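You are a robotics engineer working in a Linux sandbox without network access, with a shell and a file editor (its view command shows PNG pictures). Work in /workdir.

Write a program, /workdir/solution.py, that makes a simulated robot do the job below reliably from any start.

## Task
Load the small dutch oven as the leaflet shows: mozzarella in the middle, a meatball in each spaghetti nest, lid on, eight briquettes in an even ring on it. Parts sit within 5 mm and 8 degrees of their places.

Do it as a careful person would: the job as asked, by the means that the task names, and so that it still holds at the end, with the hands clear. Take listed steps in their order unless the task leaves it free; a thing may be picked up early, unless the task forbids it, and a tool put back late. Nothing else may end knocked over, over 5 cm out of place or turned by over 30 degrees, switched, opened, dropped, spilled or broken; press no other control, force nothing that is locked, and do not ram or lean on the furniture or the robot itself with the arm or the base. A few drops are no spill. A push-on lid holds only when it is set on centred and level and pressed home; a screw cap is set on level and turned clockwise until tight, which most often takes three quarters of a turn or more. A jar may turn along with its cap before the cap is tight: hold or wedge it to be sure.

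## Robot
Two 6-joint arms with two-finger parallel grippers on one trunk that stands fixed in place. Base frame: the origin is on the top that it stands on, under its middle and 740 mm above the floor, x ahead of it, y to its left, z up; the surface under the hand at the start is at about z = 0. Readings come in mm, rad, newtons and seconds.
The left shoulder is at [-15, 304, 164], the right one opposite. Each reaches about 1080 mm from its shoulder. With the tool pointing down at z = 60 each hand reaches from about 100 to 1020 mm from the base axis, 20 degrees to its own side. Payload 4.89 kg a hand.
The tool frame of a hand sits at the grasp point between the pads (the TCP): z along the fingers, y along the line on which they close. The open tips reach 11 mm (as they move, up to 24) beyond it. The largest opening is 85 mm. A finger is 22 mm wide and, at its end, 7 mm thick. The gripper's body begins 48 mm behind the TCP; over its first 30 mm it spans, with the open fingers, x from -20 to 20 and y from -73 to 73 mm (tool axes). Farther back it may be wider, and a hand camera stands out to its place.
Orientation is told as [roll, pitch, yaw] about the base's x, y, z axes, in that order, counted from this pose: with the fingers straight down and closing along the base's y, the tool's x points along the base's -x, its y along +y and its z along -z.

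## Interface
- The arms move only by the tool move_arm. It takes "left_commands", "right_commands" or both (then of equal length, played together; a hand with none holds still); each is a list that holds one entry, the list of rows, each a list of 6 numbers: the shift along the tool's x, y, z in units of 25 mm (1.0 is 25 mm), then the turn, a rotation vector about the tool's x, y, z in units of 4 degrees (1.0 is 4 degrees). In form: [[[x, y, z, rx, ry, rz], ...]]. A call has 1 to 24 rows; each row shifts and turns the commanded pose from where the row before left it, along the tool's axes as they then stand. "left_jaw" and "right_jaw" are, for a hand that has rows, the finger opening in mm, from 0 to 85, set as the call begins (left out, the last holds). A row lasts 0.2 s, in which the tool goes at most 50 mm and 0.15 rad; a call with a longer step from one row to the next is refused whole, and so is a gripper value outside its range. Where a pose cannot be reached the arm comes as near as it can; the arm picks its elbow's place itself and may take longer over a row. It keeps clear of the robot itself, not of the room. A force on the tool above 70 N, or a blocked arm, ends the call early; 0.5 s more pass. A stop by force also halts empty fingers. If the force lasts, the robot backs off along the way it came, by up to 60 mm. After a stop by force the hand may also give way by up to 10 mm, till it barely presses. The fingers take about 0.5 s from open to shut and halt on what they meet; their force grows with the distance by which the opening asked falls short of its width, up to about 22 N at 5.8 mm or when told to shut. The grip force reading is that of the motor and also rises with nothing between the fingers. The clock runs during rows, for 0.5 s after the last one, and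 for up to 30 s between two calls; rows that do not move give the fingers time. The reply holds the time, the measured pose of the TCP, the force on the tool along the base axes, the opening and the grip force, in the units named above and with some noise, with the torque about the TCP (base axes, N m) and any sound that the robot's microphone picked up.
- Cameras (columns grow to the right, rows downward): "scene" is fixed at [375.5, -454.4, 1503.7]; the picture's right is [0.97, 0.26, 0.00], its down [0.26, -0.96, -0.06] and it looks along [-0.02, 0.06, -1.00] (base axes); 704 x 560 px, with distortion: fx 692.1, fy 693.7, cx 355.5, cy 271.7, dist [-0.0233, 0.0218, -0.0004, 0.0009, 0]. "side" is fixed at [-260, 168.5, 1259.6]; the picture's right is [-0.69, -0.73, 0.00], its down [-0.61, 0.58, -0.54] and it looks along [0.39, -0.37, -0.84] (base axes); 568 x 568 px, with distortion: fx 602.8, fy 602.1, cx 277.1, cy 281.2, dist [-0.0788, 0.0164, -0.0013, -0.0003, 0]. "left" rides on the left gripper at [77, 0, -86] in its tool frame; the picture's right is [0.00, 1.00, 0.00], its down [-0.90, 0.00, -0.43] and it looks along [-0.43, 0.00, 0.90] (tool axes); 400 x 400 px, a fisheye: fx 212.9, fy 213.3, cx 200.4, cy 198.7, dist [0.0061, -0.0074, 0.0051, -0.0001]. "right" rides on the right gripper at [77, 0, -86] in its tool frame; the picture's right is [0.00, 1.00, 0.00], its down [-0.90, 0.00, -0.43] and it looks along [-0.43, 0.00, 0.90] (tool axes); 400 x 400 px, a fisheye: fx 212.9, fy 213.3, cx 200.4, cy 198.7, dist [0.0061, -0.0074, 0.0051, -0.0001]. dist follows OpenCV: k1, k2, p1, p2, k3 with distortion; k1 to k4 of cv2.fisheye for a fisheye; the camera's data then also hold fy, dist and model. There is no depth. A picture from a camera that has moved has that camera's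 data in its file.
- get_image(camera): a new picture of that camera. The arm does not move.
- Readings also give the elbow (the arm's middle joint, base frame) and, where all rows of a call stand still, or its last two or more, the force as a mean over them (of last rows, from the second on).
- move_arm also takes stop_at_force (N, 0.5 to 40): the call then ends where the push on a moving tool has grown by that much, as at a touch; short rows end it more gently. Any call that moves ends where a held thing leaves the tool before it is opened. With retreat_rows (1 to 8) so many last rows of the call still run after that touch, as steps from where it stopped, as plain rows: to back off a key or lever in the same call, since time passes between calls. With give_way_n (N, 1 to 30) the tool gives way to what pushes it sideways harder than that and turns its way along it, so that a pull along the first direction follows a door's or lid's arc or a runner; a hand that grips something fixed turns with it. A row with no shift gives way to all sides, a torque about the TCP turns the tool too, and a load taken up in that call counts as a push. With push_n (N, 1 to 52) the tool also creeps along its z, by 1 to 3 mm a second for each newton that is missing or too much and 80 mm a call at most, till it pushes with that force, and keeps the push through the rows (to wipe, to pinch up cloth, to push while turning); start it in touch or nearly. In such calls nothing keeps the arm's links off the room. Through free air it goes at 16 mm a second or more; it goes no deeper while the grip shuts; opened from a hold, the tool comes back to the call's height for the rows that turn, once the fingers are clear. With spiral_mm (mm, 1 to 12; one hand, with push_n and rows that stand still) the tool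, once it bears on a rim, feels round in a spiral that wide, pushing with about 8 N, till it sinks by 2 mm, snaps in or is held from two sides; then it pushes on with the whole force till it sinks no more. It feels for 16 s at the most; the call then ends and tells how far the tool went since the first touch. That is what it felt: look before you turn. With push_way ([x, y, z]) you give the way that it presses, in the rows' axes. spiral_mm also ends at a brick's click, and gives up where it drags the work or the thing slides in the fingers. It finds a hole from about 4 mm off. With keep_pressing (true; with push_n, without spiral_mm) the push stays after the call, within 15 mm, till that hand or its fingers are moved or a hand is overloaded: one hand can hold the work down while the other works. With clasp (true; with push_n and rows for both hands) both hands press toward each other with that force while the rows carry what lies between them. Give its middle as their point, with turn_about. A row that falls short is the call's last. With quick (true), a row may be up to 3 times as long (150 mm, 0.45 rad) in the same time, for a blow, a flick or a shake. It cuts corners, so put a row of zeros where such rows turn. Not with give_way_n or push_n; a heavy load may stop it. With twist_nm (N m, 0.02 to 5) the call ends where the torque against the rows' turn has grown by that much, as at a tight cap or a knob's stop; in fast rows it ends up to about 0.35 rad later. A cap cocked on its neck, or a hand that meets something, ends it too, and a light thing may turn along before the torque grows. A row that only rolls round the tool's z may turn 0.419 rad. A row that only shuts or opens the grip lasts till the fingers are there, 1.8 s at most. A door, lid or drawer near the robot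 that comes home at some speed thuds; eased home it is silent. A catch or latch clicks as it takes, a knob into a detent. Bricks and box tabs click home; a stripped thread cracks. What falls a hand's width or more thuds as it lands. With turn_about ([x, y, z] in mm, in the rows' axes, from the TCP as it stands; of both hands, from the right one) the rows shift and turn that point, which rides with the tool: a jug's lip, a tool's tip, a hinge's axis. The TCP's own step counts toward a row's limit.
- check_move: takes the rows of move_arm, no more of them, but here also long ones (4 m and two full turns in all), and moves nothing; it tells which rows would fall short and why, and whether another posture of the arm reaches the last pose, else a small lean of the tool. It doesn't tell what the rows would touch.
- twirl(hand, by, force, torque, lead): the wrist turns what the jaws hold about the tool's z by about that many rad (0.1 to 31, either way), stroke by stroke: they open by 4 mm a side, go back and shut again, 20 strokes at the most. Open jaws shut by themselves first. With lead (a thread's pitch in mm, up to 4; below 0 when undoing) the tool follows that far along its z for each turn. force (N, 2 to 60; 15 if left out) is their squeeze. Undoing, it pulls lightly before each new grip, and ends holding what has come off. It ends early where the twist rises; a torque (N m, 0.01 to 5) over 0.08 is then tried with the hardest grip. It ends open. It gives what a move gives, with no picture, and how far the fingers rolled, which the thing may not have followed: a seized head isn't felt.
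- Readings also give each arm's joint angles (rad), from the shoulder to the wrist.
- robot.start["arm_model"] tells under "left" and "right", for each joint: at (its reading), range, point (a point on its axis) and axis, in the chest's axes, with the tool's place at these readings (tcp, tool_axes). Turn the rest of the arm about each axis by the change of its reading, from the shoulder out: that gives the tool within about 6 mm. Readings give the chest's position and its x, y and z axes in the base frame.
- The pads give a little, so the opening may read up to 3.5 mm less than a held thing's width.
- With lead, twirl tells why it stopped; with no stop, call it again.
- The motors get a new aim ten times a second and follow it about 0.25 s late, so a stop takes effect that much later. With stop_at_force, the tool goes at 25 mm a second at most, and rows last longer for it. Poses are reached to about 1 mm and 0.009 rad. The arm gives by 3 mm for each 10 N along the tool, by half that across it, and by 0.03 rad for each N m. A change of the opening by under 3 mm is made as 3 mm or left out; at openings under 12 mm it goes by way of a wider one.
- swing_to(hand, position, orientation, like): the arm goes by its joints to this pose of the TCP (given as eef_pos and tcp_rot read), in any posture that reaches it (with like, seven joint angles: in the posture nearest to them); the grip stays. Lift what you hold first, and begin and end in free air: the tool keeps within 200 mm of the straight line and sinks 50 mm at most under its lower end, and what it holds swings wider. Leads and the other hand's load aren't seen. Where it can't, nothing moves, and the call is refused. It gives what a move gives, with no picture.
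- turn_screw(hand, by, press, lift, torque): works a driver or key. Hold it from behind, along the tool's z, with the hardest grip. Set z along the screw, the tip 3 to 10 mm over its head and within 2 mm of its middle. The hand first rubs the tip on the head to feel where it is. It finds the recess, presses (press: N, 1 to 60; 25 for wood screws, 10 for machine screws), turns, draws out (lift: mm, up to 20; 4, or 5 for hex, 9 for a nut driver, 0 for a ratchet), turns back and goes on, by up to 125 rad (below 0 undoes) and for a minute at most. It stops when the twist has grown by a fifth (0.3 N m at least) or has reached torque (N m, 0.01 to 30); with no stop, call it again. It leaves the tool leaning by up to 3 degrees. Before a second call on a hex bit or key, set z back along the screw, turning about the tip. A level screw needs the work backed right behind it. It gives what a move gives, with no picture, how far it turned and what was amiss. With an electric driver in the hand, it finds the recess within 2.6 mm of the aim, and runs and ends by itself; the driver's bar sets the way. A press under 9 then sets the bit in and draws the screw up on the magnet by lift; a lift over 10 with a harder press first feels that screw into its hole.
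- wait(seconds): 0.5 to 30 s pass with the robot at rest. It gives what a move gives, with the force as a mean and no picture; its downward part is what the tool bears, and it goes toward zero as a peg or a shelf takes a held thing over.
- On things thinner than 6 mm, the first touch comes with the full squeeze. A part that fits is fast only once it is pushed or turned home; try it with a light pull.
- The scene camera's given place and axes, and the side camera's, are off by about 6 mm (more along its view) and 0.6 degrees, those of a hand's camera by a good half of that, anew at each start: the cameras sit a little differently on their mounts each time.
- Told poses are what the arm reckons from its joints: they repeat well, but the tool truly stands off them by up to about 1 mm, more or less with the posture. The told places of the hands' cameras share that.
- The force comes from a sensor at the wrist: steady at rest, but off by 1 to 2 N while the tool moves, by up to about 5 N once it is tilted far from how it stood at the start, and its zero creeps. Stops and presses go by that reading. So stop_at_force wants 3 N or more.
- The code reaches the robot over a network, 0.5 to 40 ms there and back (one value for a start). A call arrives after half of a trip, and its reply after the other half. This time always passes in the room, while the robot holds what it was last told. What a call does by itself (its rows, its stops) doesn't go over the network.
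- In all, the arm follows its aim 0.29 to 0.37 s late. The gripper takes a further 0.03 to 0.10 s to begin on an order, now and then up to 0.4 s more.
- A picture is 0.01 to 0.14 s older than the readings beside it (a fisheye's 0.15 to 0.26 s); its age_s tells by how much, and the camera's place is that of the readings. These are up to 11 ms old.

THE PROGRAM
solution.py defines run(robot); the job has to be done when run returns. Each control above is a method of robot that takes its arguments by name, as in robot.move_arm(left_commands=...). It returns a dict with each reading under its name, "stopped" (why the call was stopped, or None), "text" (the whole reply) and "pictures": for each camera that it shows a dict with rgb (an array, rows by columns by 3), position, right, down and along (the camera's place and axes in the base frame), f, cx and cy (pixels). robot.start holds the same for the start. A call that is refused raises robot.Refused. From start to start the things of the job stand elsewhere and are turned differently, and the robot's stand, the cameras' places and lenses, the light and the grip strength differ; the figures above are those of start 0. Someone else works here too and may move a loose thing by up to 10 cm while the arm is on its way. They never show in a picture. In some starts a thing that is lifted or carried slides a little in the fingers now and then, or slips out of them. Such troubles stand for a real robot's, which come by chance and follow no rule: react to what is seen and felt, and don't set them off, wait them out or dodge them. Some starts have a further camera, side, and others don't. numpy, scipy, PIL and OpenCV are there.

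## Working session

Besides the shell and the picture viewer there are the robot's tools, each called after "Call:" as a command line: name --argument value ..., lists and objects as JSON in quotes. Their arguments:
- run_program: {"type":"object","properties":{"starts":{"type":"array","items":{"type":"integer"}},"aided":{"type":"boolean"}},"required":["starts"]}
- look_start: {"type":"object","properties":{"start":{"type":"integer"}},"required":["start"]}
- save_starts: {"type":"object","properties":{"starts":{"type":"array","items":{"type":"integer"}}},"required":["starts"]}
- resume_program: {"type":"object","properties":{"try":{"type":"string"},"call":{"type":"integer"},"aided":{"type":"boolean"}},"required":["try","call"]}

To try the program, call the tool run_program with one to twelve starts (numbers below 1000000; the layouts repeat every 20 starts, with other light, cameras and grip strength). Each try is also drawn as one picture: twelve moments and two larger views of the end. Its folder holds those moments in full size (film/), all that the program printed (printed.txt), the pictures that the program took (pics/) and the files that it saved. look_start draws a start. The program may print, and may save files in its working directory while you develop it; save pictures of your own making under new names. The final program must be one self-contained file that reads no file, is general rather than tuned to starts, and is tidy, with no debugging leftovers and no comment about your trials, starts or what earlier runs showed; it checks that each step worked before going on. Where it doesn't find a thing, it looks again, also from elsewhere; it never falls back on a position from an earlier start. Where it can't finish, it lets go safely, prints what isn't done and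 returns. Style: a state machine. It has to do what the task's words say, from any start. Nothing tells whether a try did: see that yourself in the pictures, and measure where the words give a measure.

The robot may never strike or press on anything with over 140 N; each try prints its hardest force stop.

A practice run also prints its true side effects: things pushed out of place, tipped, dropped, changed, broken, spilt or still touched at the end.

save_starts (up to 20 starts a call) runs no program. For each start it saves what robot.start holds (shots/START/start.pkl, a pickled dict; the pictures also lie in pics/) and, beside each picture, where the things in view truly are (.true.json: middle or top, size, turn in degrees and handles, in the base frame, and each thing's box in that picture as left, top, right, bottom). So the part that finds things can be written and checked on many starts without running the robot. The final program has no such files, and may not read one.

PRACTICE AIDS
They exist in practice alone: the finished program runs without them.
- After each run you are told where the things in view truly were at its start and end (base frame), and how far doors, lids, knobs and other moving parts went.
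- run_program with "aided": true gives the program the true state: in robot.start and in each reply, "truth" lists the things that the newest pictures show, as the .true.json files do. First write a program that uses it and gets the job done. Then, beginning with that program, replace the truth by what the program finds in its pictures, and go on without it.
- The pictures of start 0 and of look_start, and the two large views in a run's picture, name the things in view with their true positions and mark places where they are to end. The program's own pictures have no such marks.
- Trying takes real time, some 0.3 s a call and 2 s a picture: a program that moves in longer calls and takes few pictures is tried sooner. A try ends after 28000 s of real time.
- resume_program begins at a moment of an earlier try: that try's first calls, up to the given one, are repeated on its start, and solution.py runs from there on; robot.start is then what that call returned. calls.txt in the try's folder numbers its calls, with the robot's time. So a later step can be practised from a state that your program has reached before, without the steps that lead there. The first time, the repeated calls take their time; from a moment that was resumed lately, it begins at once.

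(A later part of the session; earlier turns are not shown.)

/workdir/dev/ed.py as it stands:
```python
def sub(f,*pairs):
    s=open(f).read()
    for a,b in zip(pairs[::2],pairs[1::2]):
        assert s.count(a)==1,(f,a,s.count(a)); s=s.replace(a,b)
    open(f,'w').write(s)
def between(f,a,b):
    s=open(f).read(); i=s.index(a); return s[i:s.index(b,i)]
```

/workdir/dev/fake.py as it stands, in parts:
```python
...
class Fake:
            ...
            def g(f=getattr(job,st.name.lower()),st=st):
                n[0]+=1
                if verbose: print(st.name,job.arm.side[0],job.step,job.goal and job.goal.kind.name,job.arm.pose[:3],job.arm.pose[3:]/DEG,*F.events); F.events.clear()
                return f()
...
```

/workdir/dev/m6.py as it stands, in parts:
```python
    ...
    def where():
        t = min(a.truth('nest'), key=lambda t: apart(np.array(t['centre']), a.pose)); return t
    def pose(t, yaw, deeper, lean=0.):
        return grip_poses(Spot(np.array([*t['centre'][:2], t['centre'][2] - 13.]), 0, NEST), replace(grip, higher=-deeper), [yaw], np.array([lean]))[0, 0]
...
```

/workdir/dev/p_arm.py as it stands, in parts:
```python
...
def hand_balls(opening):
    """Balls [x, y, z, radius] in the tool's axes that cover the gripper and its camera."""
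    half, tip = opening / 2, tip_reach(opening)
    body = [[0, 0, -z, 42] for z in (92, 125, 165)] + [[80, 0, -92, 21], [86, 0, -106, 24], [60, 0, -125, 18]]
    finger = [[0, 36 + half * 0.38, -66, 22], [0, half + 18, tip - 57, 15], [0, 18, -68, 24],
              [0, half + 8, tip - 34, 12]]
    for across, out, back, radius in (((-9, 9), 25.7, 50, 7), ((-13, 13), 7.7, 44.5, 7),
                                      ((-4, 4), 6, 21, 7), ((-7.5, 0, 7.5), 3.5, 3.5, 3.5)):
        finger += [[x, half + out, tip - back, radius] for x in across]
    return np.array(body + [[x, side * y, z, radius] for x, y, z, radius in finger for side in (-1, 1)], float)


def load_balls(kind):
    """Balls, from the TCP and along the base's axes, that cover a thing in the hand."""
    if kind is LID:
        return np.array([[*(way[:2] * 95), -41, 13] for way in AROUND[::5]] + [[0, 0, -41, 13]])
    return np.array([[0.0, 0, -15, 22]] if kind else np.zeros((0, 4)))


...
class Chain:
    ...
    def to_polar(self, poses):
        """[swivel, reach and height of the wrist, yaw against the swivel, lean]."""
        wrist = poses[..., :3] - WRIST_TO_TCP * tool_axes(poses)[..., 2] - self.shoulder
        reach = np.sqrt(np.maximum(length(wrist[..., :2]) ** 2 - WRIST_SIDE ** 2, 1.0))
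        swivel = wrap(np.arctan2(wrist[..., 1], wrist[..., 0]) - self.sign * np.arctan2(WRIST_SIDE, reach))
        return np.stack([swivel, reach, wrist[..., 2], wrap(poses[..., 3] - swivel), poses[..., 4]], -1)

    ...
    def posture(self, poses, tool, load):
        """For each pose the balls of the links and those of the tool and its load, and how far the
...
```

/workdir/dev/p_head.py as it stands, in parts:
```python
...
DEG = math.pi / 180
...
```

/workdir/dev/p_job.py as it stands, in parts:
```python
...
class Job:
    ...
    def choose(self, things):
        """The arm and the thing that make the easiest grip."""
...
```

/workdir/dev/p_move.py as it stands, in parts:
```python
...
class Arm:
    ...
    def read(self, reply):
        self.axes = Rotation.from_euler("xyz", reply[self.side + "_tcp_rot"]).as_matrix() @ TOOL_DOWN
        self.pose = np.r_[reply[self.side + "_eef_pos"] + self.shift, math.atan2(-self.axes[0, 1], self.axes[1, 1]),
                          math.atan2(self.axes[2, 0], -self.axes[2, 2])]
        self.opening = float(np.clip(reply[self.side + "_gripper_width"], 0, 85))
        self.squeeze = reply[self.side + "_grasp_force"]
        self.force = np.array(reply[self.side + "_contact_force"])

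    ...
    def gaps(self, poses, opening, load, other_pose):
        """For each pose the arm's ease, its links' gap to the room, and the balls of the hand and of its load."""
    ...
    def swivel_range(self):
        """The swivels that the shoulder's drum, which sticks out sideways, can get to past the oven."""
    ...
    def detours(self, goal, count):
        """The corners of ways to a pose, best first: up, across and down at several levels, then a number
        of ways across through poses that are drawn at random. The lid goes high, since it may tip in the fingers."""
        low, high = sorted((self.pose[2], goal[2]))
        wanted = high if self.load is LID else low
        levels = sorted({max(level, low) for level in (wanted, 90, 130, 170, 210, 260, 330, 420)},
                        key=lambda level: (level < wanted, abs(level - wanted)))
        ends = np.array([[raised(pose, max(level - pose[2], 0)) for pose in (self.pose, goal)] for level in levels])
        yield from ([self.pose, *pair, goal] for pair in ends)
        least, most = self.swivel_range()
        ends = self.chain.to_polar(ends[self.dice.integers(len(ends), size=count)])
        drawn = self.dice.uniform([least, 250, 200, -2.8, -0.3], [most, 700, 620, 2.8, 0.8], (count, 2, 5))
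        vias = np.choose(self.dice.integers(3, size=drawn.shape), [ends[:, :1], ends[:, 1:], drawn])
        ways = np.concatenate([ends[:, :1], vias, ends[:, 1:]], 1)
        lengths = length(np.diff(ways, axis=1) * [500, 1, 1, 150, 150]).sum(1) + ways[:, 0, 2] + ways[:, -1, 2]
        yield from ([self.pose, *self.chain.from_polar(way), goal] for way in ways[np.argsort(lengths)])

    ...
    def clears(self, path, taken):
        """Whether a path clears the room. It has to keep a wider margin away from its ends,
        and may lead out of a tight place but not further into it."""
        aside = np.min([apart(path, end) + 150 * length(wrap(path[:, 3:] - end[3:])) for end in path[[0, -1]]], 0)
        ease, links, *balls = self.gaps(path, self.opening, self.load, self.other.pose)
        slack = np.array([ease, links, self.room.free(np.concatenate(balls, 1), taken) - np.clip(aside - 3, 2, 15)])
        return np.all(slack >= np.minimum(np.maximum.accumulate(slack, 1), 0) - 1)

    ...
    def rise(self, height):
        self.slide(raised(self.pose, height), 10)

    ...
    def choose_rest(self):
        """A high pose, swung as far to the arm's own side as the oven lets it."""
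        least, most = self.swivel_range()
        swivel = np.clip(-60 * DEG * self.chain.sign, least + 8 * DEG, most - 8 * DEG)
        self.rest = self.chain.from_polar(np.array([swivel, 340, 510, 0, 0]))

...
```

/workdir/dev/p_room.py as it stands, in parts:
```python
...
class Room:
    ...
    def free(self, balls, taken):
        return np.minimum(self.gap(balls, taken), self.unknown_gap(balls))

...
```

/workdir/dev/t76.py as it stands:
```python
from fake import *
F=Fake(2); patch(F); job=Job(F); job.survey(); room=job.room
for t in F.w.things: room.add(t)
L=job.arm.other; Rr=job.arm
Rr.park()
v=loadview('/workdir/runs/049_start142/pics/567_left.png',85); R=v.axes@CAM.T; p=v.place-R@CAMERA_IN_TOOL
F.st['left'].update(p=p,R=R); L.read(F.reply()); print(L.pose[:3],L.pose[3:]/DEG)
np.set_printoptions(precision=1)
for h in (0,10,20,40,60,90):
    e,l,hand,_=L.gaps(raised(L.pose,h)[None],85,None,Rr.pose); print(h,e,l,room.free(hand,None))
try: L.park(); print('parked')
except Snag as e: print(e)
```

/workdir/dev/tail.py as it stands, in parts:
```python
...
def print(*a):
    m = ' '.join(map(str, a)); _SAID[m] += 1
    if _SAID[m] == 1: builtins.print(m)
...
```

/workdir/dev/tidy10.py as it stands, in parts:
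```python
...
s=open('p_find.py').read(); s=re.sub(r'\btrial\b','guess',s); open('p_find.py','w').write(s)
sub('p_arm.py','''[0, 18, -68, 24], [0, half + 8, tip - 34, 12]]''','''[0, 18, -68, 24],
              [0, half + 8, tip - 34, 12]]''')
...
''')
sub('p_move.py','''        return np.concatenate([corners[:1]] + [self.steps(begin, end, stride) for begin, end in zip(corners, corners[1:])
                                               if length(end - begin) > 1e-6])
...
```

View /workdir/pics/o.png

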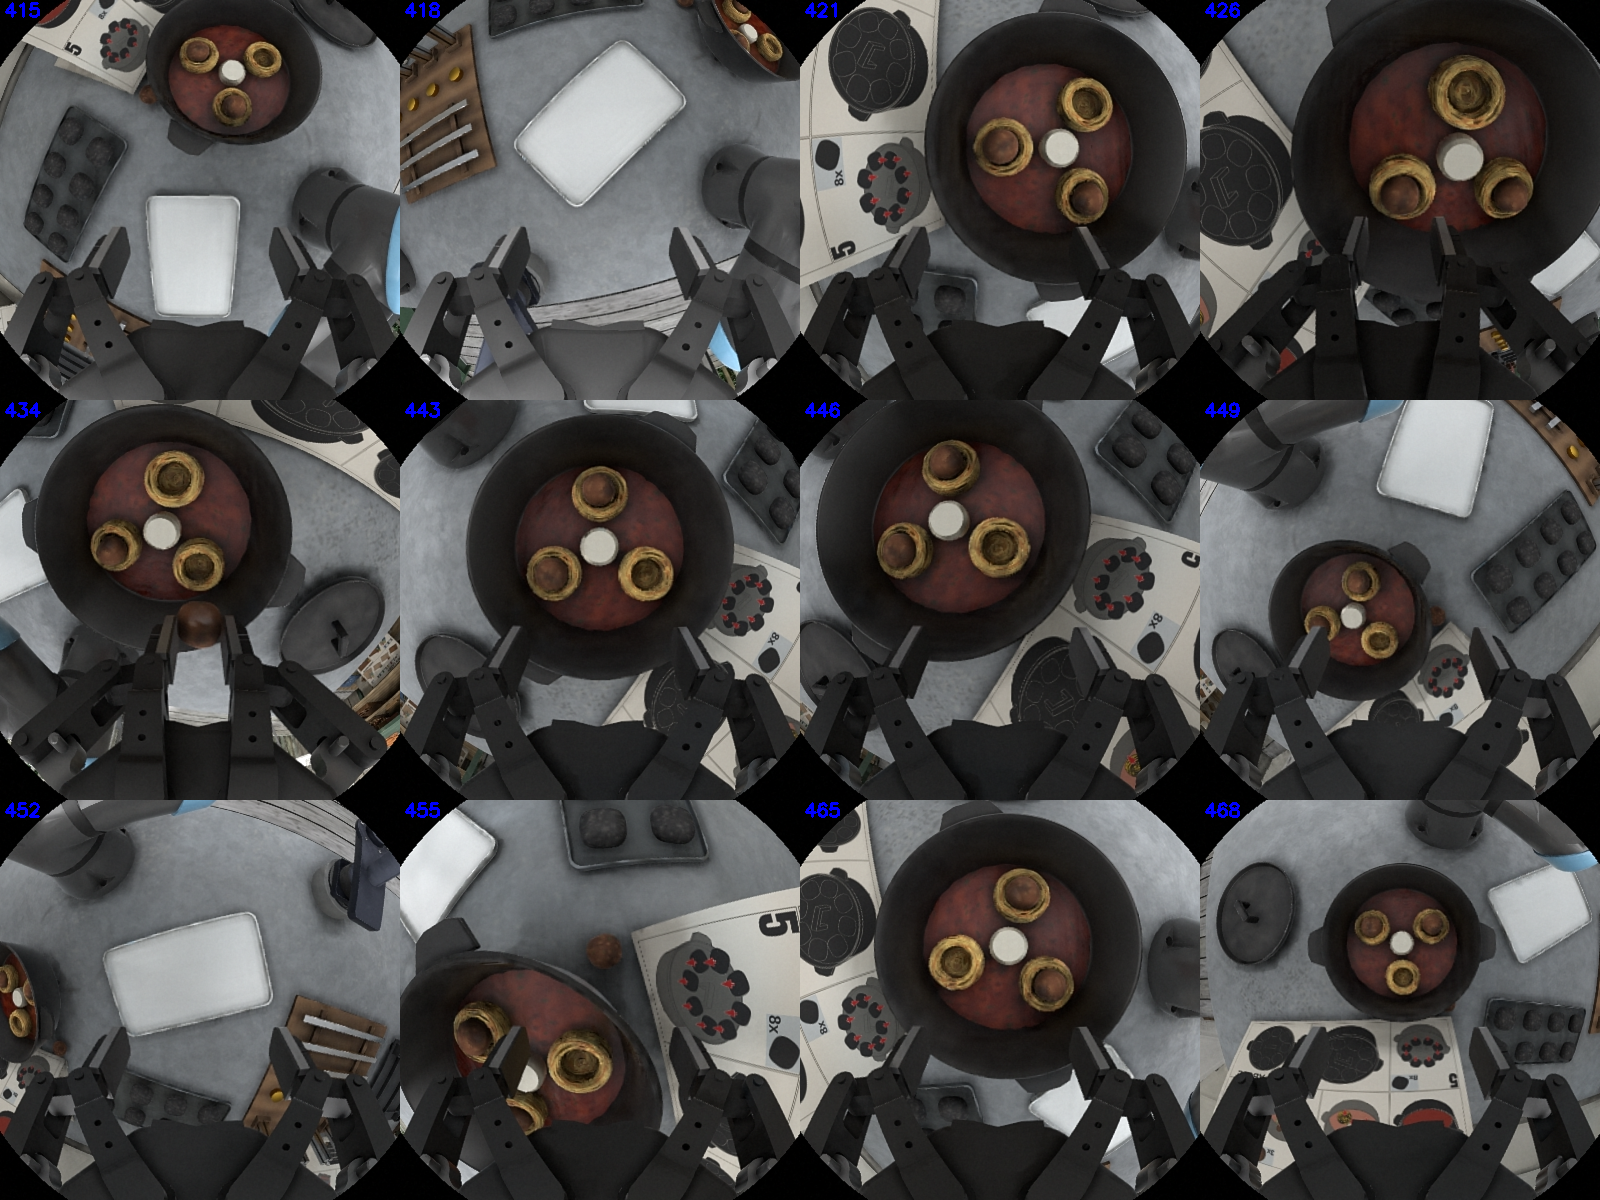

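```bash
cd /workdir/dev; cat >> t76.py <<'E'
L.choose_rest(); print(L.rest[:3],L.chain.to_polar(L.pose),np.array(L.swivel_range())/DEG, 'right',Rr.pose[:3])
for c in islice(L.detours(L.rest,0),8):
    path=L.path(c,42); e,l,*b=L.gaps(path,85,None,Rr.pose); g=room.free(np.concatenate(b,1),None)
    own=L.chain.posture(path,hand_balls(85),load_balls(None))[2]
    print('level',c[1][2].round(),'ease',e.round()[:14],e.min().round(),'own',own.min().round(),'links',l.min().round(),l.argmin(),'gap',g.round()[:6],g.min().round(),g.argmin())
E
python t76.py
```

```text
[ 335. -484.  107.] [60. 25.]
0 [8.5] [33.4] [32.2]
10 [7.6] [33.7] [40.4]
20 [6.6] [34.] [44.9]
40 [4.5] [34.4] [54.2]
60 [2.1] [34.5] [67.9]
90 [-2.] [33.7] [92.6]
there is no free way for the left arm
[346.1 647.4 431.9] [ -1.  867.8 162.4   2.1   0.4] [-160.  160.] right [ 346.4 -647.5  431.9]
level 107.0 ease [ 9. 11. 16. 21. 25. 30. 34. 39. 43. 47. 51. 55. 58. 62.] 9.0 own 9.0 links -25.0 19 gap [32. 23.  1. 14. 46. 64.] -53.0 20
level 130.0 ease [ 9.  7.  6.  9. 14. 18. 23. 27. 32. 36. 40. 44. 48. 52.] 6.0 own 6.0 links -25.0 21 gap [32. 41. 46. 33. 22. 33.] -40.0 22
level 170.0 ease [ 9.  7.  4.  2.  4.  9. 13. 18. 22. 26. 30. 34. 38. 42.] 2.0 own 2.0 links -25.0 22 gap [32. 43. 59. 70. 63. 61.] -23.0 22
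level 210.0 ease [ 9.  7.  3. -1. -4. -2.  3.  7. 12. 16. 20. 24. 28. 32.] -4.0 own -4.0 links -25.0 23 gap [ 32.  44.  62.  89. 104. 100.] -15.0 24
level 260.0 ease [  9.   7.   2.  -3.  -9. -12. -10.  -5.  -1.   3.   7.  11.  15.  19.] -12.0 own -12.0 links -25.0 24 gap [ 32.  45.  66.  97. 132. 150.] -15.0 25
level 330.0 ease [  9.   7.   3.  -2.  -8. -15. -22. -26. -24. -19. -15. -11.  -7.  -3.] -26.0 own -26.0 links -25.0 26 gap [ 32.  44.  65.  95. 129. 164.] -15.0 27
level 420.0 ease [  9.   7.   2.  -3.  -9. -16. -24. -33. -42. -47. -44. -40. -36. -31.] -47.0 own -47.0 links -25.0 28 gap [ 32.  45.  67.  99. 135. 172.] -14.0 29
```

```bash
cd /workdir/dev; python - <<'E'
s=open('t76.py').read(); s=s[:s.index('for h in')]
s+='''
L.choose_rest(); t0=time.time(); n=0; good=[]
for c in L.detours(L.rest,3000):
    n+=1
    if L.clears(L.path(c,42),None): good.append(L.chain.to_polar(np.array(c)))
print(len(good),n,time.time()-t0)
for g in good[:8]: print((g*[57.3,1,1,57.3,57.3]).round().astype(int).tolist())
'''
open('t77.py','w').write(s)
E
python t77.py
```

```text
[ 335. -484.  107.] [60. 25.]
8 3007 39.944106101989746
[[-59, 868, 162, 119, 25], [-59, 868, 185, 119, 25], [-11, 506, 436, 119, 0], [-26, 375, 418, 0, 30], [60, 340, 510, 0, 0], [60, 340, 510, 0, 0]]
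[[-59, 868, 162, 119, 25], [-59, 868, 162, 119, 25], [-34, 657, 510, 0, 1], [-59, 340, 510, 119, 25], [60, 340, 510, 0, 0], [60, 340, 510, 0, 0]]
[[-59, 868, 162, 119, 25], [-59, 868, 225, 119, 25], [-29, 340, 510, -47, 0], [-59, 340, 510, 0, 0], [60, 340, 510, 0, 0], [60, 340, 510, 0, 0]]
[[-59, 868, 162, 119, 25], [-59, 868, 185, 119, 25], [-25, 404, 576, 119, 25], [-59, 609, 510, 0, 25], [60, 340, 510, 0, 0], [60, 340, 510, 0, 0]]
[[-59, 868, 162, 119, 25], [-59, 868, 185, 119, 25], [2, 340, 520, 119, 0], [-59, 340, 523, 101, 1], [60, 340, 510, 0, 0], [60, 340, 510, 0, 0]]
[[-59, 868, 162, 119, 25], [-59, 868, 225, 119, 25], [32, 340, 510, 0, 25], [-40, 535, 472, 0, 25], [60, 340, 510, 0, 0], [60, 340, 510, 0, 0]]
[[-59, 868, 162, 119, 25], [-59, 868, 185, 119, 25], [12, 322, 510, 0, 21], [-59, 340, 486, 119, 25], [60, 340, 510, 0, 0], [60, 340, 510, 0, 0]]
[[-59, 868, 162, 119, 25], [-59, 868, 225, 119, 25], [-10, 340, 468, 119, 0], [-59, 691, 510, -154, 25], [60, 340, 510, 0, 0], [60, 340, 510, 0, 0]]
```

```bash
cd /workdir/dev; python - <<'E'
from ed import *
sub('p_move.py','''        vias = np.choose(self.dice.integers(3, size=drawn.shape), [ends[:, :1], ends[:, 1:], drawn])
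''','''        vias = np.choose(self.dice.integers(3, size=drawn.shape), [ends[:, :1], ends[:, 1:], drawn])
        steady = ends[:, :1] + np.diff(ends, axis=1) * np.sort(self.dice.random((count, 2, 1)), 1)
        vias[::3] = np.where([False, True, True, False, False], drawn, steady)[::3]
''',
'''        of ways across through poses that are drawn at random. The lid goes high, since it may tip in the fingers."""''',
'''        of ways across through poses that are drawn at random, some of which turn steadily while they draw in
        or rise. The lid goes high, since it may tip in the fingers."""''')
sub('p_arm.py','''    """Balls [x, y, z, radius] in the tool's axes that cover the gripper and its camera."""
''','''    """Balls [x, y, z, radius] in the tool's axes that cover the gripper and its camera and,
    between wide open fingers, the room that they need to shut."""
''','''    return np.array(body + [[x''','''    finger += [[0, across, 4, 18] for across in (8, 24) if opening > 80]
    return np.array(body + [[x''')
E
python t77.py | head -4; python fake.py 0 2 9 14
```

```text
[ 335. -484.  107.] [60. 25.]
59 3007 36.847904682159424
[[-59, 868, 162, 119, 25], [-59, 868, 185, 119, 25], [-4, 506, 436, 64, 14], [15, 375, 418, 45, 9], [60, 340, 510, 0, 0], [60, 340, 510, 0, 0]]
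[[-59, 868, 162, 119, 25], [-59, 868, 162, 119, 25], [-29, 620, 418, 89, 19], [13, 400, 446, 47, 10], [60, 340, 510, 0, 0], [60, 340, 510, 0, 0]]
0 OK  t=601 calls=255 pics=71 states=72 cpu=47 ev 0 
2 OK  t=599 calls=248 pics=70 states=70 cpu=35 ev 0 
9 OK  t=618 calls=263 pics=72 states=75 cpu=46 ev 0 
14 OK  t=584 calls=246 pics=70 states=70 cpu=32 ev 0 
```

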